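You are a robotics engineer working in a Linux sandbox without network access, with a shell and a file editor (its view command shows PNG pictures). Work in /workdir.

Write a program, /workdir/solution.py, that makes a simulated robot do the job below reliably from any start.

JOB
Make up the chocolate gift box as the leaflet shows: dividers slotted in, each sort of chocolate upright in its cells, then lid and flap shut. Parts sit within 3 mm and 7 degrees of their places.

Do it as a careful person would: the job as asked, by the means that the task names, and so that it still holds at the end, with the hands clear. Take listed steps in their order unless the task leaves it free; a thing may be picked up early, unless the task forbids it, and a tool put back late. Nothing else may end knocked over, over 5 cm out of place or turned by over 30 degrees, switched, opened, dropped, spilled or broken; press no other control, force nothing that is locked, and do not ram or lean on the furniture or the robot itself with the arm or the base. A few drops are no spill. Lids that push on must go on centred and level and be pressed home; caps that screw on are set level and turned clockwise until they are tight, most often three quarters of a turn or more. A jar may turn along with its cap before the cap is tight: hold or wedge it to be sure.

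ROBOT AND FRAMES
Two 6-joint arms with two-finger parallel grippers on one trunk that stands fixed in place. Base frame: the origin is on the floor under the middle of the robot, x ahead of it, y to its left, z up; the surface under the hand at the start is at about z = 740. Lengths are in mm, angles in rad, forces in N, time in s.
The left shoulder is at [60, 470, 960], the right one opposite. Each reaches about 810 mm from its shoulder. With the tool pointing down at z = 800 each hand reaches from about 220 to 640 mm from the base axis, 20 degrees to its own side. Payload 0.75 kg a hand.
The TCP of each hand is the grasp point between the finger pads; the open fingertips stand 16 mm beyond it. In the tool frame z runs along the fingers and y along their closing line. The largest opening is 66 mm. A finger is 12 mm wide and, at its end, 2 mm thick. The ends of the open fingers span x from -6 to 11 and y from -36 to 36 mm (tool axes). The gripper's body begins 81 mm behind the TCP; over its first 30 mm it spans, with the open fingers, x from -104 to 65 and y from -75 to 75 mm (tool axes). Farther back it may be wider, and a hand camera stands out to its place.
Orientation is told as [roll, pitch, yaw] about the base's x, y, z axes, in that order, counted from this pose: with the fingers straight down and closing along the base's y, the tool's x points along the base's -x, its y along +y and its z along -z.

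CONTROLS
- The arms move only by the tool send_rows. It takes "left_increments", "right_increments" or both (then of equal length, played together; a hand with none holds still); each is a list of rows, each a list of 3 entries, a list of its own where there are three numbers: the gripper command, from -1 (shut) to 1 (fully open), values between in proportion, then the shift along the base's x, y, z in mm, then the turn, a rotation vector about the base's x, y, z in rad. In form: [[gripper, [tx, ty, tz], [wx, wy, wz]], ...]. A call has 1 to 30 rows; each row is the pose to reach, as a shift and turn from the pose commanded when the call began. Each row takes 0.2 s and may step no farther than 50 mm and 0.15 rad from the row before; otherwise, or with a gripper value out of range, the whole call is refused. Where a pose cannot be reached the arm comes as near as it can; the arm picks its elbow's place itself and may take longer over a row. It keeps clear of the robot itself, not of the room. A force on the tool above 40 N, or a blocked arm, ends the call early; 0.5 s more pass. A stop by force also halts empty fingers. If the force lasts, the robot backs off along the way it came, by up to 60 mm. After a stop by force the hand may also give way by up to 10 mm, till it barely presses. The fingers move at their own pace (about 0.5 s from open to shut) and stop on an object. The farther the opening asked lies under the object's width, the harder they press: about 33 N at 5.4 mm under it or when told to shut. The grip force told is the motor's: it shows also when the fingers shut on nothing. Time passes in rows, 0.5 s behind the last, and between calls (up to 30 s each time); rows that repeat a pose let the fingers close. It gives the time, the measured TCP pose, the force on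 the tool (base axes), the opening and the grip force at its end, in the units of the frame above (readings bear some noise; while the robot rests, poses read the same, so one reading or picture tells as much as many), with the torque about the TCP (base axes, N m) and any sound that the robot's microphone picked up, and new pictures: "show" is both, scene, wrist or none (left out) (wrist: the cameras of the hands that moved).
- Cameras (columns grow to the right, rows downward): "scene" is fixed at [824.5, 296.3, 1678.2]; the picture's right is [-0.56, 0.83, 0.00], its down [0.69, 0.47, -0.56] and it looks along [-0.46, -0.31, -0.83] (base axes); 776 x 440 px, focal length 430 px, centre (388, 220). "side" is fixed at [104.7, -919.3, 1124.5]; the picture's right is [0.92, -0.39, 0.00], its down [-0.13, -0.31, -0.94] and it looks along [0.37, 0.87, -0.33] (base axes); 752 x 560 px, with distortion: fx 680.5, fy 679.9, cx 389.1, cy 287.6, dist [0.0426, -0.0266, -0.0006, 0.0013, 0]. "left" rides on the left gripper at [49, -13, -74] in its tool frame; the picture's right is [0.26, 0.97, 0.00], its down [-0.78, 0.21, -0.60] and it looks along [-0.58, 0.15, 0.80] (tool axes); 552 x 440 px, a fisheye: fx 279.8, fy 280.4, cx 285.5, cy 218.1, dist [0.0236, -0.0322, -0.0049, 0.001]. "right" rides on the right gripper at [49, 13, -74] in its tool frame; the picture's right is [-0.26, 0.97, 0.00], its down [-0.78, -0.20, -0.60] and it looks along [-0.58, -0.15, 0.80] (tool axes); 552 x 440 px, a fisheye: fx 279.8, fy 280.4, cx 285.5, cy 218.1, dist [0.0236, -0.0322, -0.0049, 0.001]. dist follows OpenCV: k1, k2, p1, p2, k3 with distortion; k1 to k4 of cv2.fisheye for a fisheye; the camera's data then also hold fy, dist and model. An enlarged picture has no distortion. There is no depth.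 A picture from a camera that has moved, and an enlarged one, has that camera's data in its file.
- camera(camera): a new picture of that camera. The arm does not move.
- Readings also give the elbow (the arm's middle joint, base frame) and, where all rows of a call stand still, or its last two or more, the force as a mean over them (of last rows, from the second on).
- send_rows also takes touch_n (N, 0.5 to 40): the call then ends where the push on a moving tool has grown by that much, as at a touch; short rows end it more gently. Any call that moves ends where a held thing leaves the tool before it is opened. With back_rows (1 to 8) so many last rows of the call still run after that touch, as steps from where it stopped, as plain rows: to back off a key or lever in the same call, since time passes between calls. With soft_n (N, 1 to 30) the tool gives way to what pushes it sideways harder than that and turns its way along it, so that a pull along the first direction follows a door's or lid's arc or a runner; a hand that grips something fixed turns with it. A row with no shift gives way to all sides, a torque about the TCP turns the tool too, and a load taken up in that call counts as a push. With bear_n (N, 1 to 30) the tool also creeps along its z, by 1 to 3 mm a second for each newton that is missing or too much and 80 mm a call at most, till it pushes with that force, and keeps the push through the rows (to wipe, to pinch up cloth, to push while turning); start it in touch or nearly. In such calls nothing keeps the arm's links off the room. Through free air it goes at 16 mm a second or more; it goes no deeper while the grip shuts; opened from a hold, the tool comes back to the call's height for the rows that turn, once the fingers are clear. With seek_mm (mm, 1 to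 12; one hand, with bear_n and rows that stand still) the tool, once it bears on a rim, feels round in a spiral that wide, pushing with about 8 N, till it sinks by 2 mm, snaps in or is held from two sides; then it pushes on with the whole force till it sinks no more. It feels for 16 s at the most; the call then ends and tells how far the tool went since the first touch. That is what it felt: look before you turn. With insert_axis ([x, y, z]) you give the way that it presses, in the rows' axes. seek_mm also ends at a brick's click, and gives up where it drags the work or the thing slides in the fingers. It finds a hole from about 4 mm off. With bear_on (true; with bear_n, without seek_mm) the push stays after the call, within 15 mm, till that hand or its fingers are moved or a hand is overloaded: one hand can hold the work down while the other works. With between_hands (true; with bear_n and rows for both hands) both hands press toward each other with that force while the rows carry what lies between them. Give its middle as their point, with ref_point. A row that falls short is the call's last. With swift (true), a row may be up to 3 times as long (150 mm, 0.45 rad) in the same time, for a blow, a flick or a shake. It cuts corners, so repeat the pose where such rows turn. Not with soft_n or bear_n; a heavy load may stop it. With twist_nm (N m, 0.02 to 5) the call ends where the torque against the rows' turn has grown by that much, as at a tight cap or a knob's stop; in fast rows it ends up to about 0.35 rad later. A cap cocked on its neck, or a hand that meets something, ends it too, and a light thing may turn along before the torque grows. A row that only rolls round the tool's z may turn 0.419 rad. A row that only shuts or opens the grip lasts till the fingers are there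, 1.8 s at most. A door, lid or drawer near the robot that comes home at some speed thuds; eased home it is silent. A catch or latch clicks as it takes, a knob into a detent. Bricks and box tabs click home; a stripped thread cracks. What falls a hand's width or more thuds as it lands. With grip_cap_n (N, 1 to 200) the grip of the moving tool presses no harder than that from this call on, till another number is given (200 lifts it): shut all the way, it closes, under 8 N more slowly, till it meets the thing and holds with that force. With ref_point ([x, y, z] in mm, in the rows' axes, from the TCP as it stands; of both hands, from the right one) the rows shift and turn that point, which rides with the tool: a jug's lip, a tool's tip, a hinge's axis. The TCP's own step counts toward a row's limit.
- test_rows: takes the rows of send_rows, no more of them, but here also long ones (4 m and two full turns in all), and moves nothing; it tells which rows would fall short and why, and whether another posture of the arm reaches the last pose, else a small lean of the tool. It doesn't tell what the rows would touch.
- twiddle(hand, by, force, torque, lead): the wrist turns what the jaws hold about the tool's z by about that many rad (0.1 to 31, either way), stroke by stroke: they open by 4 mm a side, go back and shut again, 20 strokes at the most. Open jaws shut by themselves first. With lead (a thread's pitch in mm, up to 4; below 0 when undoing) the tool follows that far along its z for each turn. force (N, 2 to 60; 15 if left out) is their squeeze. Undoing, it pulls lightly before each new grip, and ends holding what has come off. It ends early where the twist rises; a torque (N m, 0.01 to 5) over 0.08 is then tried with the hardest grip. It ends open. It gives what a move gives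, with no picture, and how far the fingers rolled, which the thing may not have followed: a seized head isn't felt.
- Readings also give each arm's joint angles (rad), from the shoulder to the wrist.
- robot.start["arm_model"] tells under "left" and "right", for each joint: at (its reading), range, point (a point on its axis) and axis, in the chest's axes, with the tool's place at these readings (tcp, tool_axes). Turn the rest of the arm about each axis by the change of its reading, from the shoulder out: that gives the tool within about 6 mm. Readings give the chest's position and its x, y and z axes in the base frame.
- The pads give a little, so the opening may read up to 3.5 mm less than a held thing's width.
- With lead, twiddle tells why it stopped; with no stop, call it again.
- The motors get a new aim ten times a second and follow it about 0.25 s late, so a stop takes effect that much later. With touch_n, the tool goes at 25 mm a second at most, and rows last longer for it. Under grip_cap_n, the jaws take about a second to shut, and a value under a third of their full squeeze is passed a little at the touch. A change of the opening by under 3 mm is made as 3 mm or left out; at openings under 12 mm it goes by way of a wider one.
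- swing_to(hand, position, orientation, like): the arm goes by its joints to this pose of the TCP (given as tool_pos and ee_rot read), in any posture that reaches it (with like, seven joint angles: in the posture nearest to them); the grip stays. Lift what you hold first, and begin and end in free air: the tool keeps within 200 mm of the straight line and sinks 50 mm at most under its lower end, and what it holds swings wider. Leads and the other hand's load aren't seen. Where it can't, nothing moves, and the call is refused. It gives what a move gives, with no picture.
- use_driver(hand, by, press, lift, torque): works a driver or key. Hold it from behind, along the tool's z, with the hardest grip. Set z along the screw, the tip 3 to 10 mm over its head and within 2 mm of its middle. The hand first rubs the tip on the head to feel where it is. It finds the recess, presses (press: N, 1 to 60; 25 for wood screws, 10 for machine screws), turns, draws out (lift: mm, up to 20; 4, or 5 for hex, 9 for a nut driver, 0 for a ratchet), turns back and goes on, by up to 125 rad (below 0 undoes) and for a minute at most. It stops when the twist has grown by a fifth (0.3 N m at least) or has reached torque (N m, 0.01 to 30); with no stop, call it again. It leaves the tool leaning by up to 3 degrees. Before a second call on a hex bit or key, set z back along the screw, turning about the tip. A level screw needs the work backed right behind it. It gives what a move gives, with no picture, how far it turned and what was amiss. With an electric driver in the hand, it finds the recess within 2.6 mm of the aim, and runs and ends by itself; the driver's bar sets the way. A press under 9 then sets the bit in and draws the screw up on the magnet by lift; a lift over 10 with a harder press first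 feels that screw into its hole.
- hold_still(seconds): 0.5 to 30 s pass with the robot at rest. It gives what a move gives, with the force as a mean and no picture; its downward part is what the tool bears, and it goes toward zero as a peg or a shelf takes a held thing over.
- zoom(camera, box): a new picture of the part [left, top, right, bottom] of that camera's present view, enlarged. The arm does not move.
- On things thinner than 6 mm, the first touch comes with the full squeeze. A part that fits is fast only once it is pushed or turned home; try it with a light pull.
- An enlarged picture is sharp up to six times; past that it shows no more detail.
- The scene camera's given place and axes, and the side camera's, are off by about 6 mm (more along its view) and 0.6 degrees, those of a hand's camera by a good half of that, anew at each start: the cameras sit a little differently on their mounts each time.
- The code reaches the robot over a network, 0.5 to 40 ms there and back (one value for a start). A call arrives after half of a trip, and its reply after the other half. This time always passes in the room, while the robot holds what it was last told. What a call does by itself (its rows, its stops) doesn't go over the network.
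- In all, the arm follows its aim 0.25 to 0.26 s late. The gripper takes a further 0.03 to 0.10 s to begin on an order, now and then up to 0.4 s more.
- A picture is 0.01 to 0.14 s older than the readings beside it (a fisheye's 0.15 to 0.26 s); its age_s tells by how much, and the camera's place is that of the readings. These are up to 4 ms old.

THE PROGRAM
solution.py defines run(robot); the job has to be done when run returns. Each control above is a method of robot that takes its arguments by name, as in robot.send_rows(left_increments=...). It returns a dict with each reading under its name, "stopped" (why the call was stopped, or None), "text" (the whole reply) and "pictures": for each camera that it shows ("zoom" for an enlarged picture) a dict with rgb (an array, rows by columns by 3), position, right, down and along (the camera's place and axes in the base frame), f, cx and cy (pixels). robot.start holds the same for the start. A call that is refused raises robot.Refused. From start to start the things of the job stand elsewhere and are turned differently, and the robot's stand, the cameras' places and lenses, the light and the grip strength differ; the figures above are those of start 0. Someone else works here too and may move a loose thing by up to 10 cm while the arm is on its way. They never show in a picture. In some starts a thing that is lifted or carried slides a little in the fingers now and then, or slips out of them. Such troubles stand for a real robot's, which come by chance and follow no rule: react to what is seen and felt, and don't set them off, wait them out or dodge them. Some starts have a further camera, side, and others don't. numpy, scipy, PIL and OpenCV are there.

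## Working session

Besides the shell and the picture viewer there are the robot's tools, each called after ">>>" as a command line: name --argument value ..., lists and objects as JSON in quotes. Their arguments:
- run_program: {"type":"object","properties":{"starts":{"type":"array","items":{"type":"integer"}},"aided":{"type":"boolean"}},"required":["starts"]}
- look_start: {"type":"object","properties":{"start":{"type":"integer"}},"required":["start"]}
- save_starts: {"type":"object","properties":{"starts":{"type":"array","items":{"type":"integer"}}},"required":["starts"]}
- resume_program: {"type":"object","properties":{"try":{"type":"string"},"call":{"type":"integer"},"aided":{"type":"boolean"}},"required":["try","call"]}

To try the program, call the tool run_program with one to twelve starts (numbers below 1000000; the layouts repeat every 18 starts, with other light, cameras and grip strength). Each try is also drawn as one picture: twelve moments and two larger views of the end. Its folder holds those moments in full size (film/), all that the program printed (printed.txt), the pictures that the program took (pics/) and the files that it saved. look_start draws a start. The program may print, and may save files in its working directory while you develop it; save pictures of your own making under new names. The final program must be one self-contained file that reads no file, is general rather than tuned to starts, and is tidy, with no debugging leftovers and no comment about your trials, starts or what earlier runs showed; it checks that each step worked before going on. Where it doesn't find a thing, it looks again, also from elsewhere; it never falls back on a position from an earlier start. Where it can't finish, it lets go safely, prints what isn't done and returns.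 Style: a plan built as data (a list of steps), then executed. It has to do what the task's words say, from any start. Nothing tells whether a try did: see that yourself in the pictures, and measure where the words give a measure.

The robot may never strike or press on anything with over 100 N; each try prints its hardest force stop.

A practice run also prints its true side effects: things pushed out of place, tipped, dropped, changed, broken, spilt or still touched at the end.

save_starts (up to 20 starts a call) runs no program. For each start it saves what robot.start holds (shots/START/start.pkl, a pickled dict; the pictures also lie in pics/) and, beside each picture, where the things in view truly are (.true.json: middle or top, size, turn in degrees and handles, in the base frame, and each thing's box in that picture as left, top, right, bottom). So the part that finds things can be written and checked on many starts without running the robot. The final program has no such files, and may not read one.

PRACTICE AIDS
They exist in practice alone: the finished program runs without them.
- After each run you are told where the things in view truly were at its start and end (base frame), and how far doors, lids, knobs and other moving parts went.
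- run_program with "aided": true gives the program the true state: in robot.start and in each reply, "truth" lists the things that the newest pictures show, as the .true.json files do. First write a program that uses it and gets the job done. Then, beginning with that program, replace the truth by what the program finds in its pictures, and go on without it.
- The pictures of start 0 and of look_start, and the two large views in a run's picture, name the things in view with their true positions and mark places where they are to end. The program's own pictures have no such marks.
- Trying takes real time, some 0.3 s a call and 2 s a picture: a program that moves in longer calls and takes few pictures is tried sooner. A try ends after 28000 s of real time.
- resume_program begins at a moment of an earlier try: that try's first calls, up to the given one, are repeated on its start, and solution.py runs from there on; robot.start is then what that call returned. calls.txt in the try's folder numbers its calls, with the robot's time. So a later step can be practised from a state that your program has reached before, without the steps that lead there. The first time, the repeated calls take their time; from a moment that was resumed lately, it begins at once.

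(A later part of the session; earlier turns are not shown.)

```bash
cd /workdir && cat src/c_view.py src/d_solids.py
```

```text
# ------------------------------------------------------------------ pictures and edge fitting

FINE_REACH = 3.5


class View:
    """An enlarged picture, with the best estimate of the camera's pose."""

    def __init__(self, picture, pose, tint):
        self.rgb = cv2.GaussianBlur(picture["rgb"].astype(np.float32), (0, 0), 0.7)
        self.focal, self.centre = picture["f"], np.array([picture["cx"], picture["cy"]])
        self.size = np.array(self.rgb.shape[1::-1])
        self.pose = pose
        self.hidden = np.zeros(self.rgb.shape[:2], np.float32)
        red, green, blue = np.moveaxis(self.rgb, -1, 0)
        self.tone = (blue - red) / (blue + red + 12)            # blue high, gold low
        self.gilt = (blue - 0.7 * green) / 100                  # the same, but true to edges beside dark parts
        self.colour = self.rgb / 128
        self.light = np.sqrt(self.rgb.mean(-1) / 255)
        logs = np.log(self.rgb + 4)
        self.chroma = logs[..., ::2] - logs[..., 1:2] - np.float32(tint)    # red and blue over green; table: zero
        self.yellow = -self.chroma[..., 1]
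        self.ruddy = self.chroma[..., 0] - 0.15 * self.yellow

    @cached_property
    def outlines(self):
        """For each colour of a chocolate, an image that rises or changes at its outline."""
        return {"cocoa": ramp(self.ruddy, 0.6, 0.15), "red": ramp(self.ruddy, 1.3, 0.5),
                "cream": np.dstack([self.light, self.chroma]), "orange": 2 * ramp(self.light, 0.8, 0.3)}

    def pixel(self, seen):
        """Pixels of points given in the camera's frame."""
        return seen[..., :2] / np.maximum(seen[..., 2:], 3.0) * self.focal + self.centre

    def spot(self, points):
        return self.pixel(carry(inv(self.pose), points))

    def ray(self, pixels):
        return np.concatenate([(pixels - self.centre) / self.focal, np.ones_like(pixels[..., :1])], -1)

    def ground(self, pixels, height):
        """Where the pixels' rays meet a level plane."""
        rays = self.ray(np.asarray(pixels, float)) @ self.pose[:3, :3].T
        return self.pose[:3, 3] + rays * (height - self.pose[2, 3]) / np.minimum(rays[..., 2:], -1e-3)

    def plan(self, height):
        """Where each pixel's ray meets a level plane."""
        return self.ground(np.stack(np.meshgrid(*map(np.arange, self.size)), -1), height)

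    def clear(self, pixels):
        inside = ((pixels > 3) & (pixels < self.size - 4)).all(-1)
        return inside & (sample(self.hidden, pixels) < 0.1)

    def hide(self, seen):
        """Marks the outline of these points, in the camera's frame, as covered."""
        if (seen[:, 2] > 3).any():
            outline = np.clip(self.pixel(seen), -2e4, 2e4).astype(np.int32)
            cv2.fillConvexPoly(self.hidden, cv2.convexHull(outline), 1.0)

    def without(self, shapes):
        """The same picture with more things, given by their corners, marked as covered."""
        view = copy(self)
        view.hidden = self.hidden.copy()
        for corners in shapes:
            view.hide(carry(inv(self.pose), corners))
        return view


def ramp(values, low, high):
    return np.clip((values - low) / (high - low), 0, 1)


def sample(image, pixels):
    if pixels.size == 0:
        return np.zeros(pixels.shape[:-1] + image.shape[2:], np.float32)
    grid = pixels.reshape(len(pixels), -1, 2).astype(np.float32)
    values = cv2.remap(image, grid, None, cv2.INTER_LINEAR, borderMode=cv2.BORDER_REPLICATE)
    return values.reshape(pixels.shape[:-1] + image.shape[2:])


def steepest(profiles, offsets, reach):
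    """Where each profile rises most (or changes most, if in colour), favouring the middle, and by how much."""
    rise, offsets = profiles[:, 4:] - profiles[:, :-4], offsets[2:-2]
    if rise.ndim == 3:
        rise = np.tanh(3 * norm(rise, axis=2)) / 3
    best = (rise * np.exp(-0.5 * (offsets / reach) ** 2))[:, 1:-1].argmax(1) + 1
    rows = np.arange(len(best))
    before, peak, after = rise[rows, best - 1], rise[rows, best], rise[rows, best + 1]
    fine = np.clip(0.5 * (before - after) / np.minimum(before - 2 * peak + after, -1e-6), -1, 1)
    return offsets[best] + 0.5 * fine, peak


@dataclass
class Edges:
    """Points on a model's edges, with the places where a picture shows them."""
    view: View
    points: np.ndarray
    pixels: np.ndarray
    normals: np.ndarray
    expected: int

    def misses(self, pose):
        """In pixels, or in units of 0.6 mm where those are larger."""
        seen = carry(pose, self.points)
        grain = np.maximum(0.6 * self.view.focal / seen[:, 2].clip(15), 1)
        return ((self.view.pixel(seen) - self.pixels) * self.normals).sum(1) / grain

    def agreeing(self, pose):
        return int((abs(self.misses(pose)) < 1.2).sum())


def outline(view, pose, corners, spacing=3.0):
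    """Points on the outline of a convex shape, their pixels and the outward normals there."""
    pixels = view.pixel(carry(pose, corners))
    hull = cv2.convexHull(pixels.astype(np.float32), returnPoints=False)[:, 0]
    ahead = np.roll(hull, -1)
    sides = pixels[ahead] - pixels[hull]
    run = np.r_[0, np.cumsum(norm(sides, axis=1))]
    side, share = np.divmod(np.interp(np.arange(0.5, run[-1], spacing), run, np.arange(len(run))), 1)
    side = side.astype(int)
    points = corners[hull[side]] + (corners[ahead[side]] - corners[hull[side]]) * share[:, None]
    return points, view.pixel(carry(pose, points)), unit(sides[side, ::-1] * [1, -1])


def find_edges(view, image, points, pixels, normals, reach, least):
    """Looks along each normal for the place where the image rises."""
    offsets = np.arange(-reach - 2, reach + 2.01, 0.5)
    profiles = sample(image, pixels[:, None] + normals[:, None] * offsets[:, None])
    offset, rise = steepest(profiles, offsets, reach)
    found = rise > least
    return Edges(view, points[found], (pixels + normals * offset[:, None])[found], normals[found], len(points))


def fit(place, find, spread, reaches):
    """Fits parameters so that models lie on their edges.

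    place(x) gives the models' poses in their cameras, and find(poses, reach) their edges; spread is
    how far each parameter may be off. Returns the parameters, their uncertainty and the edges.
    """
    spread = np.asarray(spread, float)
    x = np.zeros(len(spread))
    for reach in reaches:
        found = find(place(x * spread), reach)
        scale = max(0.5, reach / 8)

        def misses(x):
            return np.concatenate([edges.misses(pose) for edges, pose in zip(found, place(x * spread))]) / scale

        gaps = misses(x)
        slopes = np.stack([(misses(x + 1e-3 * way) - gaps) / 1e-3 for way in np.eye(len(x))], 1)
        step = np.zeros(len(x))
        for stage in (3, 2, 1, 1, 1, 1):
            weights = 0.3 / (1 + ((gaps + slopes @ step) / stage) ** 2)
            certainty = slopes.T @ (slopes * weights[:, None]) + np.eye(len(x))
            step = -np.linalg.solve(certainty, slopes.T @ (gaps * weights) + x)
        x += step
    return x * spread, np.sqrt(np.diag(inv(certainty))) * spread, found


def narrowing(reach):
    """Search reaches in pixels, from wide to fine."""
    reaches = [FINE_REACH, 3.0]
    while reaches[0] < reach:
        reaches.insert(0, min(reaches[0] * 1.7, reach))
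    return reaches[:1] + reaches


# ------------------------------------------------------------------ the box and its dividers

BLUE, PLAIN, GOLD = 1, 0, -1


@dataclass
class Solid:
    """Blocks (low and high corner), the tone of their faces along x, y and z, and points on edges."""
    blocks: np.ndarray
    tones: np.ndarray
    points: np.ndarray
    directions: np.ndarray

    def cast(self, pose, rays):
        """Distance along each camera ray, and the tone that it meets."""
        eye, rays = inv(pose)[:3, 3], rays @ pose[:3, :3]
        crossings = (self.blocks - eye)[None] / np.where(abs(rays) < 1e-9, 1e-9, rays)[:, None, None]
        entries = crossings.min(2)
        near, far = entries.max(2), crossings.max(2).min(2)
        near = np.where((far >= near) & (near > 0), near, np.inf)
        rows, block = np.arange(len(rays)), near.argmin(1)
        tone = self.tones[block, entries[rows, block].argmax(1)]
        return near[rows, block], np.where(np.isfinite(near[rows, block]), tone, PLAIN)


def solid(blocks, tones, outlines, spacing=4.0):
    points, directions = [], []
    for outline in outlines:
        for a, b in zip(np.array(outline, float), np.array(outline[1:], float)):
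            count = max(2, int(norm(b - a) / spacing))
            points += [a + (b - a) * (k + 1) / (count + 1) for k in range(count)]
            directions += [unit(b - a)] * count
    return Solid(np.array(blocks, float), np.array([np.broadcast_to(tone, 3) for tone in tones]),
                 np.array(points), np.array(directions))


def ring(x, y, wide, low, high):
    """The four blocks of a rectangular frame."""
    return [[[-x, -y, low], [x, wide - y, high]], [[-x, y - wide, low], [x, y, high]],
            [[-x, -y, low], [wide - x, y, high]], [[x - wide, -y, low], [x, y, high]]]


def loop(x, y, z):
    return [[x, y, z], [x, -y, z], [-x, -y, z], [-x, y, z], [x, y, z]]


# The box's frame: origin on the table, x along its length, y toward the hinge.
HALF_X, HALF_Y, RIM, WALL, LINER_TOP, FLOOR, PITCH = 87.0, 66.65, 34.6, 3.0, 25.8, 3.8, 40.8
BOX = solid(ring(HALF_X, HALF_Y, WALL, 0, RIM) + ring(HALF_X - WALL, HALF_Y - WALL, 3.2, 0, LINER_TOP)
            + [[[WALL - HALF_X, WALL - HALF_Y, 0], [HALF_X - WALL, HALF_Y - WALL, FLOOR]]],
            [BLUE] * 4 + [PLAIN] * 5,
            [loop(HALF_X, HALF_Y, RIM)[:4], loop(HALF_X, HALF_Y, 0), loop(HALF_X - WALL, HALF_Y - WALL, RIM),
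             loop(HALF_X - WALL, HALF_Y - WALL, LINER_TOP)]
            + [[[x, y, 0], [x, y, RIM]] for x, y, _ in loop(HALF_X, HALF_Y, 0)[:4]])
LID = solid(ring(HALF_X, HALF_Y, 9.0, 0, 3.4), [(PLAIN, PLAIN, BLUE)] * 4,
            [loop(x, y, z) for x, y in ((HALF_X, HALF_Y), (HALF_X - 9, HALF_Y - 9)) for z in (0, 3.4)], 8.0)
FLAP = solid([[[-86, -31, 0], [86, 0, 2.5]]], [BLUE],
             [[[-86, 0, z], [-86, -31, z], [86, -31, z], [86, 0, z]] for z in (0, 2.5)], 8.0)
LID_OPEN, FLAP_SHUT = 2.09, np.pi / 2


def lid_pose(angle):
    return nudge([0, HALF_Y, RIM + 0.4, -angle, 0, 0]) @ flat(0, -HALF_Y, 0)


def flap_pose(lid_angle, angle):
    return lid_pose(lid_angle) @ nudge([0, -HALF_Y, 1.5, angle, 0, 0])


def solid_edges(view, model, pose, reach, beside=()):
    """Finds a solid's visible edges between different tones; beside lists other (solid, pose) pairs.

    Within a short reach any change of colour counts: that is more exact, and gold looks pale at a glancing angle.
    """
    def cast(rays):
        distances, tones = np.transpose([other.cast(where, rays) for other, where in ((model, pose), *beside)],
                                        (1, 0, 2))
        return distances.min(0).clip(0, 1e4), tones[distances.argmin(0), np.arange(len(rays))]

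    seen = carry(pose, model.points)
    pixels = view.pixel(seen)
    normals = unit(view.pixel(carry(pose, model.points + 0.1 * model.directions)) - pixels)[:, ::-1] * [1, -1]
    keep = np.flatnonzero((seen[:, 2] > 15) & view.clear(pixels))
    keep = keep[cast(seen[keep])[0] > 1 - 0.4 / seen[keep, 2]]
    points, pixels, normals = model.points[keep], pixels[keep], normals[keep]
    jump, step = np.subtract(cast(view.ray(pixels + 1.2 * normals)), cast(view.ray(pixels - 1.2 * normals)))
    shown, image = step != 0, view.gilt if GOLD in model.tones else view.tone
    if reach <= FINE_REACH:
        shown, image = shown | (abs(jump) > 4) & (GOLD in model.tones), view.colour
    return find_edges(view, image, points[shown], pixels[shown],
                      (normals * np.where(step < 0, -1, 1)[:, None])[shown], reach, 0.09)


def divider_solid(half, notches, notches_up):
    """A divider, with its origin in the middle of its lower edge and x along it."""
    mouth, back = (DIVIDER_HIGH, 0.0) if notches_up else (0.0, DIVIDER_HIGH)
    middle = DIVIDER_HIGH / 2
    ends = [-half] + [x + side * 1.6 for x in notches for side in (-1, 1)] + [half]
    teeth = list(zip(ends[::2], ends[1::2]))
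    blocks = [np.sort([[a, -SKIN, z], [b, SKIN, middle]], 0)
              for a, b, z in [(-half, half, back)] + [(a, b, mouth) for a, b in teeth]]
    profile = [(x, z) for a, b in teeth for x, z in ((a, middle), (a, mouth), (b, mouth), (b, middle))]
    profile = [(-half, back)] + profile[1:-1] + [(half, back), (-half, back)]
    return solid(blocks, [(PLAIN, GOLD, PLAIN)] * len(blocks),
                 [[[x, y, z] for x, z in profile] for y in (-SKIN, SKIN)], 3.5)


DIVIDER_HIGH, SKIN = 22.0, 1.35         # height, and half the thickness
DIVIDER_HALF = {"long": 83.5, "short": 63.1}
DIVIDERS = {"long": divider_solid(DIVIDER_HALF["long"], (-PITCH, 0, PITCH), True),
            "short": divider_solid(DIVIDER_HALF["short"], (-PITCH / 2, PITCH / 2), False)}
SLOTS = ([("long", flat(0, y * PITCH, FLOOR)) for y in (0.5, -0.5)]
         + [("short", flat(x * PITCH, 0, FLOOR, np.pi / 2)) for x in (1, 0, -1)])
# The leaflet's pattern, seen from above with the hinge at the top.
PATTERN = [["foil", "star", "nut", "star"],
           ["nut", "foil", "foil", "nut"],
           ["star", "nut", "star", "foil"]]
CELLS = [(sort, np.array([(column - 1.5) * 41, (1 - row) * 41, FLOOR]))
         for row, sorts in enumerate(PATTERN) for column, sort in enumerate(sorts)]


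def all_edges(view, parts, reach, count=None):
    """Edges of the first so many (solid, pose) pairs, where the others don't cover them."""
    return [solid_edges(view, model, pose, reach, parts[:k] + parts[k + 1:])
            for k, (model, pose) in enumerate(parts[:count])]


def share_agreeing(found, poses):
    return sum(edges.agreeing(pose) for edges, pose in zip(found, poses)) / max(sum(e.expected for e in found), 40)


def box_guesses(view, around, within):
    """The likeliest poses of the open box, from the picture's blue parts."""
    blue = ((view.tone > 0.33) & (view.hidden == 0)).astype(np.uint8)
    scale = view.focal / max(view.pose[2, 3] - TABLE, 150)
    near = np.exp(-0.5 * (cv2.distanceTransform(1 - blue, cv2.DIST_L2, 3) / (7 * scale)) ** 2)
    likely = np.where(view.hidden > 0, 0.35, near).astype(np.float32)
    likely[[0, -1]] = likely[:, [0, -1]] = 0.25
    unlikely = cv2.GaussianBlur(blue.astype(np.float32), (0, 0), 3 * scale)
    rim = solid([], [], [loop(HALF_X - 2, HALF_Y - 2, RIM - 3)], 20).points
    flap = [[x, -16, 0] for x in range(-75, 76, 25)]
    painted = np.vstack([rim, carry(lid_pose(LID_OPEN), rim * [1, 1, 0]), carry(flap_pose(LID_OPEN, 0), flap)])
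    middle = np.array([[x, y, 0] for x in (-50, -17, 17, 50) for y in (-30, 0, 30)])
    bare = np.vstack([middle + 25 * UP, carry(lid_pose(LID_OPEN), middle),
                      solid([], [], [loop(HALF_X + 22, HALF_Y + 22, 15)[:4]], 45).points])
    steps = np.arange(-within, within + 1, 9.0)
    places = np.array([[around[0] + x, around[1] + y, TABLE] for x, y in product(steps, steps)])
    best = []
    for yaw in np.radians(np.arange(0, 360, 6)):
        score = sum(weight * sample(image, view.spot(places[:, None] + points @ about(2, yaw).T)).mean(1)
                    for weight, image, points in ((1, likely, painted), (-0.8, unlikely, bare)))
        best.append((score.max(), flat(*places[score.argmax()], yaw)))
    scores = np.array([score for score, _ in best])
    peaks = np.flatnonzero(scores >= ndimage.maximum_filter1d(scores, 7, mode="wrap"))
    return [best[k][1] for k in sorted(peaks, key=lambda k: -scores[k])[:3]]
```

```bash
cd /workdir && cat src/e_choc.py src/f_hand.py src/g_bench.py
```

```text
# ------------------------------------------------------------------ chocolates

HEIGHT = {"foil": 27.0, "star": 25.0, "nut": 24.0}
RADIUS, CUP_TOP = 13.5, 10.7
CIRCLE = np.stack([np.cos(np.arange(24) * np.pi / 12), np.sin(np.arange(24) * np.pi / 12)], 1)


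def lathed(*profile):
    return np.array([[*(radius * way), z] for radius, z in profile for way in CIRCLE])


# Each sort as convex pieces from the bottom up: (colour, corners).
CUP = ("cocoa", lathed((13.25, 0), (14.8, CUP_TOP)))
SHOULDERS = {"foil": (11.05, 25.15), "star": (11.95, 24.65), "nut": (RADIUS, 21.65)}     # the rims of the top faces
PIECES = {"foil": [CUP, ("red", lathed((RADIUS, CUP_TOP), (RADIUS, 19.9), SHOULDERS["foil"], (1, 26.9)))],
          "star": [CUP, ("cream", lathed((RADIUS, CUP_TOP), (RADIUS, 22.6), SHOULDERS["star"])),
                   ("star", lathed((4.5, 25.5)))],
          "nut": [CUP, ("cocoa", lathed((RADIUS, CUP_TOP), SHOULDERS["nut"], (3, 23.5))),
                  ("orange", lathed((3.9, 23.8), (2.9, 26), (1, 27)))]}
SOLE = lathed((10.5, 0))
POSTURES = ([np.eye(3), about(0, np.pi)]
            + [about(2, yaw) @ about(1, np.pi / 2) for yaw in np.radians(np.arange(0, 360, 22.5))])


@dataclass(eq=False)
class Chocolate:
    """The pose has its origin under the cup and z toward the top."""
    sort: str
    pose: np.ndarray

    @property
    def middle(self):
        return carry(self.pose, [0, 0, HEIGHT[self.sort] / 2])

    @property
    def axis(self):
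        return self.pose[:3, 2]


def resting(sort, posture, place):
    """The pose of a chocolate that rests in this posture with its middle over a point of its support."""
    half = HEIGHT[sort] / 2
    return frame(posture, place + UP * (half if abs(posture[2, 2]) > 0.7 else RADIUS) - half * posture[:, 2])


def chocolate_hull(sort, margin=0.5):
    return lathed((RADIUS + margin, -margin), (RADIUS + margin, HEIGHT[sort] + margin))


def layers(sort, pose):
    """A chocolate's pieces from the back to the front, for a pose in the camera's frame."""
    height = inv(pose)[2, 3]
    cup, body, *garnish = PIECES[sort]
    if height > CUP_TOP + 8:
        return [cup, body] + garnish * int(height > 45 or sort == "nut")
    return garnish * (sort == "nut") + [body, cup] + [(sort + " sole", SOLE)] * int(height < -8)


def colour_evidence(view):
    """For each colour of a chocolate, how much each pixel speaks for it rather than for the background."""
    red, dark = ramp(view.ruddy, 0.85, 1.15), ramp(view.light, 0.62, 0.48)
    cocoa = ramp(view.ruddy + 0.1 * dark, 0.32, 0.46) * (1 - red)
    bright = ramp(view.light, 0.42, 0.55) * (1 - cocoa) * (1 - red)
    cream = bright * ramp(view.yellow + 0.4 * ramp(view.light, 0.85, 1.05) ** 2, 0.13, 0.25) * ramp(view.yellow, 0.8, 0.55)
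    orange = ramp(view.light, 0.48, 0.6) * ramp(view.yellow, 0.45, 0.65) * ramp(view.ruddy, 0.7, 0.5)
    maps = {"cocoa": 1.8 * cocoa + 0.8 * red - 0.8, "red": 2.2 * red + 0.8 * cocoa - 1,
            "cream": 0.9 * cream - 0.3 - 0.6 * np.maximum(cocoa, red), "orange": 5 * orange - 1.5, "star": 3 * cocoa - 0.5,
            "foil sole": 1.5 * np.maximum(cocoa, red) - 0.6, "star sole": cream + 0.3 * cocoa - 0.2,
            "around": -np.maximum(cocoa, red)}
    maps["nut sole"] = maps["cocoa"]
    return {colour: (image * (view.hidden == 0)).astype(np.float32) for colour, image in maps.items()}


def painted(view, sort, pose, size, to_patch):
    """Masks of the colours that a chocolate shows in a patch of the picture."""
    labels, pieces = np.zeros((size, size), np.uint8), layers(sort, pose)
    for number, (_, corners) in enumerate(pieces, 1):
        pixels = 16 * to_patch(view.pixel(carry(pose, corners)))
        cv2.fillConvexPoly(labels, cv2.convexHull(pixels.astype(np.int32)), number, shift=4)
    inside = (labels > 0).astype(np.float32)
    around = cv2.dilate(inside, np.ones((9, 9))) - cv2.dilate(inside, np.ones((3, 3)))
    return [("around", around)] + [(colour, inside * (labels == number)) for number, (colour, _) in enumerate(pieces, 1)]


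def match_chocolate(view, evidence, guesses, within):
    """Slides each guess over the picture; returns (score, chocolate) pairs, the best first. A fair score is 0.5."""
    seen = carry(inv(view.pose), guesses[0].middle)
    way = unit(seen)
    across = unit(np.cross([0, 1, 0], way))
    axes = np.stack([across, np.cross(way, across)])
    pixel = view.pixel(seen)
    stretch = (view.pixel(seen + axes) - pixel)                     # pixels for each mm across the view
    steps = np.arange(-24 - within, 24.5 + within)
    grid = pixel + np.stack(np.meshgrid(steps, steps), -1) @ stretch
    patches = {colour: sample(image, grid) * view.clear(grid) for colour, image in evidence.items()}
    to_patch = lambda pixels: (pixels - pixel) @ inv(stretch) + 24
    matches = []
    for guess in guesses:
        masks = painted(view, guess.sort, inv(view.pose) @ guess.pose, 49, to_patch)
        scores = sum(cv2.matchTemplate(patches[colour], mask, cv2.TM_CCORR) for colour, mask in masks) / 600
        shift = (np.array(np.unravel_index(scores.argmax(), scores.shape))[::-1] - within) @ axes @ view.pose[:3, :3].T
        sight = guess.middle + shift - view.pose[:3, 3]
        level = shift - sight * shift[2] / min(sight[2], -0.3 * norm(sight))
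        matches.append((scores.max(), Chocolate(guess.sort, shifted(guess.pose, level))))
    return sorted(matches, key=lambda match: -match[0])


def inside_by(hull, pixels):
    return np.array([cv2.pointPolygonTest(hull, tuple(pixel), True) for pixel in pixels])


def chocolate_edges(view, sort, pose, reach, above=-1.0):
    """The outlines of a chocolate's pieces, where a picture shows them; from far off they are told by their colours."""
    spacing = max(1.5, 0.8 * view.focal / pose[2, 3])
    fine = reach <= 1.3 * spacing + 2
    pieces = [piece for piece in layers(sort, pose) if piece[0] in view.outlines]
    hulls = [cv2.convexHull(view.pixel(carry(pose, corners)).astype(np.float32)) for _, corners in pieces]
    found = []
    for k, (colour, corners) in enumerate(pieces):
        points, pixels, normals = outline(view, pose, corners, spacing)
        over = [inside_by(hull, pixels) > -1 for hull in hulls]
        shown = view.clear(pixels) & ~np.any(over[k + 1:], 0) & (points[:, 2] > above)
        kinds = [(view.outlines[colour], shown)]
        if colour == "cocoa" and k:
            inner = shown & np.any(over[:k], 0)
            kinds = [(view.outlines[colour], shown & ~inner)] + [(view.colour, inner)] * (sort != "nut")
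        found += [find_edges(view, view.colour if fine else image, points[where], pixels[where], normals[where], reach, 0.06)
                  for image, where in kinds]
    expected = sum(edges.expected for edges in found)
    if fine and inv(pose)[2, 3] > 50:
        points, pixels, normals = outline(view, pose, lathed(SHOULDERS[sort]), spacing)
        inner = view.clear(pixels) & (inside_by(hulls[1], pixels) > reach + 1)
        found.append(find_edges(view, view.colour, points[inner], pixels[inner], normals[inner], reach, 0.035))
        expected += len(found[-1].points)
    return Edges(view, *(np.vstack([getattr(edges, name) for edges in found])
                         for name in ("points", "pixels", "normals")), expected)


def fit_chocolate(view, guess, spread, axes=np.eye(3), above=-1.0):
    """Fits a chocolate's outlines. Spread: how far it may be off along and about the axes."""
    def moved(x):
        return frame(turn(axes @ x[3:]), guess.middle + axes @ x[:3]) @ shifted(guess.pose, -guess.middle)

    scale = view.focal / norm(guess.middle - view.pose[:3, 3])
    x, _, found = fit(lambda x: [inv(view.pose) @ moved(x)],
                      lambda poses, reach: [chocolate_edges(view, guess.sort, poses[0], reach, above)],
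                      spread, narrowing(max(2.5 * scale, 4)))
    return Chocolate(guess.sort, moved(x)), share_agreeing(found, [inv(view.pose) @ moved(x)])


def rest_guesses(places):
    return [Chocolate(sort, resting(sort, posture, place)) for place in places for sort in HEIGHT for posture in POSTURES]


def identify(view, places, within):
    """The chocolate that a close picture shows near one of these points of support, or None."""
    evidence = colour_evidence(view)
    matches = match_chocolate(view, evidence, rest_guesses(places), within)
    rivals = []
    for score, each in matches:
        if score > max(0.15, matches[0][0] - 0.3) and len(rivals) < 5 and not any(
                each.sort == rival.sort and each.axis @ rival.axis > 0.6 for rival in rivals):
            rivals.append(each)
    best, most = None, 0.9
    for each in rivals:
        each, share = fit_chocolate(view, each, [5, 5, 8, 0.06, 0.06, 0.3 if abs(each.axis[2]) < 0.7 else 0.01])
        merit = match_chocolate(view, evidence, [each], 1)[0][0] + share
        if share > 0.45 and merit > most:
            best, most = each, merit
    return best


def chocolate_marks(view, evidence):
    """Points of the table near which a picture shows chocolate colours."""
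    plan = view.plan(TABLE + 20)
    x, y, _ = np.moveaxis(plan, -1, 0)
    scale = view.focal / np.maximum(carry(inv(view.pose), plan.reshape(-1, 3))[:, 2], 1).reshape(x.shape)
    marked = ((np.maximum(evidence["cocoa"], evidence["red"]) > 0.4) & (x > 190) & (x < 740) & (abs(y) < 600)
              & (scale > 0.45))
    grid = np.zeros((400, 250), np.float32)
    np.add.at(grid, ((y[marked] / 3 + 200).astype(int), (x[marked] / 3).astype(int)), 1 / (9 * scale[marked] ** 2))
    grid = cv2.GaussianBlur(grid, (0, 0), 2.3)
    rows, columns = np.nonzero((grid > 0.06) & (grid >= ndimage.maximum_filter(grid, 7)))
    return [np.array([3 * column + 1.5, 3 * (row - 200) + 1.5, TABLE + 20]) for row, column in zip(rows, columns)]


# ------------------------------------------------------------------ hands

TIP = 16.0
# A finger's cross sections: z, then its span along x, then its span outward from the opening.
FINGER = np.array([[TIP, -5, 5, 0, 1.7], [-4, -12.1, 8.7, 2, 11.3], [-22, -17, 15, 3.5, 20],
                   [-42, -23, 21, 5, 32], [-80, -23, 21, 5, 30]])
# The rest of the gripper as balls (centre, radius): rail, camera, rear block, housing.
BODY = np.array([[x, y, -96, 16] for x in (-10, 10) for y in range(-62, 63, 31)]
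                + [[58, -13, -86, 20], [58, 13, -86, 20], [35, 0, -105, 22], [-48, 0, -112, 22]]
                + [[x, y, z, 18] for x, z in ((-82, -112), (-108, -128), (-92, -145)) for y in (-9, 9)]
                + [[0, 0, z, 42] for z in (-140, -175, -210)], float)
BODY_BLOCKS = np.array([[[-24, -75, -115], [24, 75, -80]], [[20, -28, -115], [76, 28, -70]],
                        [[-126, -26, -160], [-30, 26, -95]], [[-42, -42, -260], [42, 42, -115]]], float)
CLEAR_VIEW = unit([-0.12, 0, 1])        # the middle of what the camera sees past the fingers


def finger_corners(side, opening, sections):
    return np.array([[x, side * (opening / 2 + y), z] for z, x0, x1, y0, y1 in sections
                     for x in (x0, x1) for y in (y0, y1)])


def block_corners(block):
    return np.array(list(product(*block.T)))


@lru_cache(64)
def finger_balls(opening):
    """The fingers as points on the outer edges of their ends, and as balls farther back."""
    balls = []
    for side, z in product((-1, 1), (*range(16, 1, -1), -1, -6, -13, -22, -36, -52)):
        x0, x1, y0, y1 = (np.interp(-z, -FINGER[:, 0], column) for column in FINGER.T[1:])
        radius = (y1 - y0) / 2 * (z < 0)
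        balls += [[x, side * (opening / 2 + y1 - radius), z, radius]
                  for x in np.linspace(x0 + 0.7 * radius, x1 - 0.7 * radius, 3 if z < 0 or z % 3 == 1 else 2)]
    return np.array(balls)


def balls_along(lines, radius, spacing):
    points = solid([], [], lines, spacing).points
    return np.c_[np.vstack([points, *lines]), np.full(len(points) + sum(map(len, lines)), radius)]


def camera_pose(picture):
    u, _, v = np.linalg.svd(np.stack([picture[axis] for axis in ("right", "down", "along")], 1))
    return frame(u @ v, picture["position"])


class Hand(Arm):
    """An arm with its gripper and camera."""

    def __init__(self, robot, name):
        super().__init__(robot, name)
        picture = robot.start["pictures"][name]
        self.lens = inv(self.read) @ camera_pose(picture)           # the camera in the tool
        self.fisheye = picture["f"], np.array([picture["cx"], picture["cy"]]), picture["rgb"].shape[1::-1]
        self.tint = np.zeros(2)                                     # the table's colour in this camera
        self.take(None)

    def take(self, thing, pose=None, balls=np.zeros((0, 4))):
        """Notes what the hand holds, its pose in the tool, and its shape as balls."""
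        self.held, self.hold, self.held_balls = thing, pose, balls

    def balls(self, opening=None):
        load = [] if self.held is None else [np.c_[carry(self.hold, self.held_balls[:, :3]), self.held_balls[:, 3]]]
        return np.vstack([finger_balls(self.width if opening is None else opening), BODY, *load])

    def shapes(self):
        """The gripper as convex pieces, in the tool's frame."""
        return ([finger_corners(side, self.width, FINGER[k:k + 2]) for side in (-1, 1) for k in range(len(FINGER) - 1)]
                + [block_corners(block) for block in BODY_BLOCKS])

    def look(self, points):
        """An enlarged picture that holds as much of these points as the camera sees."""
        seen = carry(inv(self.pose @ self.lens), points)
        window = np.clip(seen[:, :2] / np.maximum(seen[:, 2:], 1), [-1.05, -1.3], [1.05, 0.75])
        corners = np.array(list(product(*np.transpose([window.min(0) - 0.03, window.max(0) + 0.03]))))
        focal, centre, size = self.fisheye
        far = np.maximum(norm(corners, axis=1, keepdims=True), 1e-6)
        corners = (corners / far * np.arctan(far) * focal + centre).reshape(2, 2, 2)
        low, high = [corners[0, :, 0].max(), corners[:, 0, 1].max()], [corners[1, :, 0].min(), corners[:, 1, 1].min()]
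        half = np.maximum(np.subtract(high, low) / 2, 30)
        middle = np.clip(np.add(low, high) / 2, half, size - half)
        reply = self.robot.zoom(camera=self.name, box=np.r_[middle - half, middle + half].round().tolist())
        view = View(reply["pictures"]["zoom"], self.pose @ self.lens, self.tint)
        for shape in self.shapes()[:9]:
            view.hide(carry(inv(self.lens), shape))
        view.hidden = cv2.dilate(view.hidden, np.ones((5, 5), np.uint8))
        return view

    def find_lens(self):
        """Measures where the camera sits, from the outline of the open fingertips."""
        view = self.look(carry(self.pose, [[x, y, 10] for x in (-25, 25) for y in (-60, 60)]))

        def find(poses, reach):
            tips = [outline(view, poses[0], finger_corners(side, self.width, FINGER[:2])) for side in (-1, 1)]
            points, pixels, normals = map(np.vstack, zip(*tips))
            free = points[:, 2] > FINGER[1, 0] + 0.01
            return [find_edges(view, view.light, points[free], pixels[free], normals[free], reach, 0.06)]

        def place(x):
            return [inv(shifted(self.lens, x))]

        shift, _, found = fit(place, find, [5, 5, 5], [40, 30] + narrowing(25))
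        if share_agreeing(found, place(shift)) < 0.6:
            raise Trouble(f"the {self.name} fingertips don't stand out in the picture")
        self.lens = shifted(self.lens, shift)

    def find_tint(self, view):
        """Measures the table's colour: it is the bluest thing around, the box apart."""
        x, y, _ = np.moveaxis(view.plan(TABLE), -1, 0)
        around = (x > 220) & (x < 560) & (abs(y) < 400) & (view.hidden == 0) & (view.tone < 0.25) & (view.light > 0.55)
        bluest = around & (view.tone > np.percentile(view.tone[around], 70))
        self.tint = self.tint + np.median(view.chroma[bluest], 0)


# ------------------------------------------------------------------ what is known of the table

BOARD_TOP = TABLE + 15
PLINTH = np.array([[-200, -700, TABLE], [200, 700, 836]])       # the robot's own base
LEAFLET_FOOT = 540.0


@dataclass(eq=False)
class Divider:
    kind: str
    pose: np.ndarray


@dataclass
class Bench:
    box: np.ndarray = None
    lid: float = LID_OPEN
    flap: float = 0.0
    seated: list = field(default_factory=list)          # numbers of the slots that hold a divider
    dividers: list = field(default_factory=list)        # those not in the box yet
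    chocolates: list = field(default_factory=list)      # those not in their cells yet
    packed: dict = field(default_factory=dict)          # cell -> chocolate, posed in the box's frame
    boards: list = field(default_factory=list)          # tray and rack: (pose, half sizes)

    def parts(self):
        """The box with its dividers, then lid and flap, in the box's frame."""
        return ([(BOX, np.eye(4))] + [(DIVIDERS[SLOTS[k][0]], SLOTS[k][1]) for k in self.seated]
                + [(LID, lid_pose(self.lid)), (FLAP, flap_pose(self.lid, self.flap))])

    def placed_chocolates(self):
        """Each chocolate with its pose in the base frame."""
        return ([(each, each.pose) for each in self.chocolates]
                + [(each, self.box @ each.pose) for each in self.packed.values()])

    def covers(self, box, eye, point):
        """The corners of those parts of the box, and of chocolates in it, that may hide a point from an eye."""
        shapes = []
        for model, pose in self.parts()[:-2]:
            ends = carry(inv(box @ pose), [eye, point])
            shapes += [carry(box @ pose, block_corners(block + [[-0.4], [0.4]])) for block in model.blocks
                       if not ((ends < block[0] - 8).all(0) | (ends > block[1] + 6).all(0)).any()]
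        return shapes + [carry(box @ each.pose, chocolate_hull(each.sort)) for each in self.packed.values()
                         if norm(carry(box, each.middle) - eye) < norm(point - eye)
                         and norm(carry(box, each.middle) - point) > 15]

    def supports(self, point, doubt=0.0):
        """The heights of what may lie under a point that is known only so well: table, board or box."""
        tops = self.boards + [(shifted(self.box, FLOOR * UP), np.array([HALF_X, HALF_Y]))]
        outside = [(abs(carry(inv(pose), point)[:2]) - halves).max() for pose, halves in tops]
        return ([pose[2, 3] for (pose, _), far in zip(tops, outside) if far < doubt]
                + [TABLE] * int(min(outside) >= -doubt))

    def lid_blocks(self, angle):
        return [(self.box @ lid_pose(angle), np.array([[-HALF_X, -HALF_Y, 0], [HALF_X, HALF_Y, 4]]), False),
                (self.box @ flap_pose(angle, self.flap), FLAP.blocks[0], False)]

    def obstacles(self, without=()):
        """Blocks and cylinders: (pose, low and high corner, whether round)."""
        found = [(np.eye(4), PLINTH, False)]
        found += [(pose, np.array([[-x, -y, -15], [x, y, 0]]), False) for pose, (x, y) in self.boards]
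        found += [(pose, np.array([[-RADIUS, -RADIUS, 0], [RADIUS, RADIUS, HEIGHT[each.sort]]]), True)
                  for each, pose in self.placed_chocolates() if each not in without]
        dividers = [(each.kind, each.pose) for each in self.dividers if each not in without]
        if self.box is None:
            found.append((np.eye(4), np.array([[200, -300, TABLE], [700, 450, TABLE + 195]]), False))
        elif "box" not in without:
            dividers += [(SLOTS[k][0], self.box @ SLOTS[k][1]) for k in self.seated]
            found += [(self.box, block, False) for block in BOX.blocks if "walls" not in without]
            if "lid" not in without:
                found += self.lid_blocks(self.lid)
        return found + [(pose, np.array([[-DIVIDER_HALF[kind], -SKIN, 0], [DIVIDER_HALF[kind], SKIN, DIVIDER_HIGH]]), False)
                        for kind, pose in dividers]


def distances(obstacles, points, horizon=70.0):
    """The signed distance from each point to the nearest obstacle, up to the horizon."""
    nearest = np.full(len(points), horizon)
    for pose, block, is_round in obstacles:
        corners = carry(pose, block_corners(block))
        near = np.flatnonzero(((points > corners.min(0) - horizon) & (points < corners.max(0) + horizon)).all(1))
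        local, half = abs(carry(inv(pose), points[near]) - block.mean(0)), np.ptp(block, axis=0) / 2
        over = np.stack([norm(local[:, :2], axis=1), local[:, 2]], 1) - half[1:] if is_round else local - half
        nearest[near] = np.minimum(nearest[near], norm(np.maximum(over, 0), axis=1) + np.minimum(over.max(1), 0))
    return nearest


def clearance(obstacles, poses, balls, table=TABLE, foot=None):
    """For each tool pose, how far the balls stay from obstacles, table and leaflet."""
    centres = carry(poses, balls[:, :3])
    gaps = distances(obstacles, centres.reshape(-1, 3)).reshape(centres.shape[:2])
    foot = np.maximum(LEAFLET_FOOT, poses[:, :1, 3] + 35 if foot is None else foot)
    leaflet = 0.87 * (foot + 0.55 * (centres[..., 2] - TABLE) - centres[..., 0])
    return (np.minimum(np.minimum(gaps, leaflet), centres[..., 2] - table) - balls[:, 3]).min(1)
```

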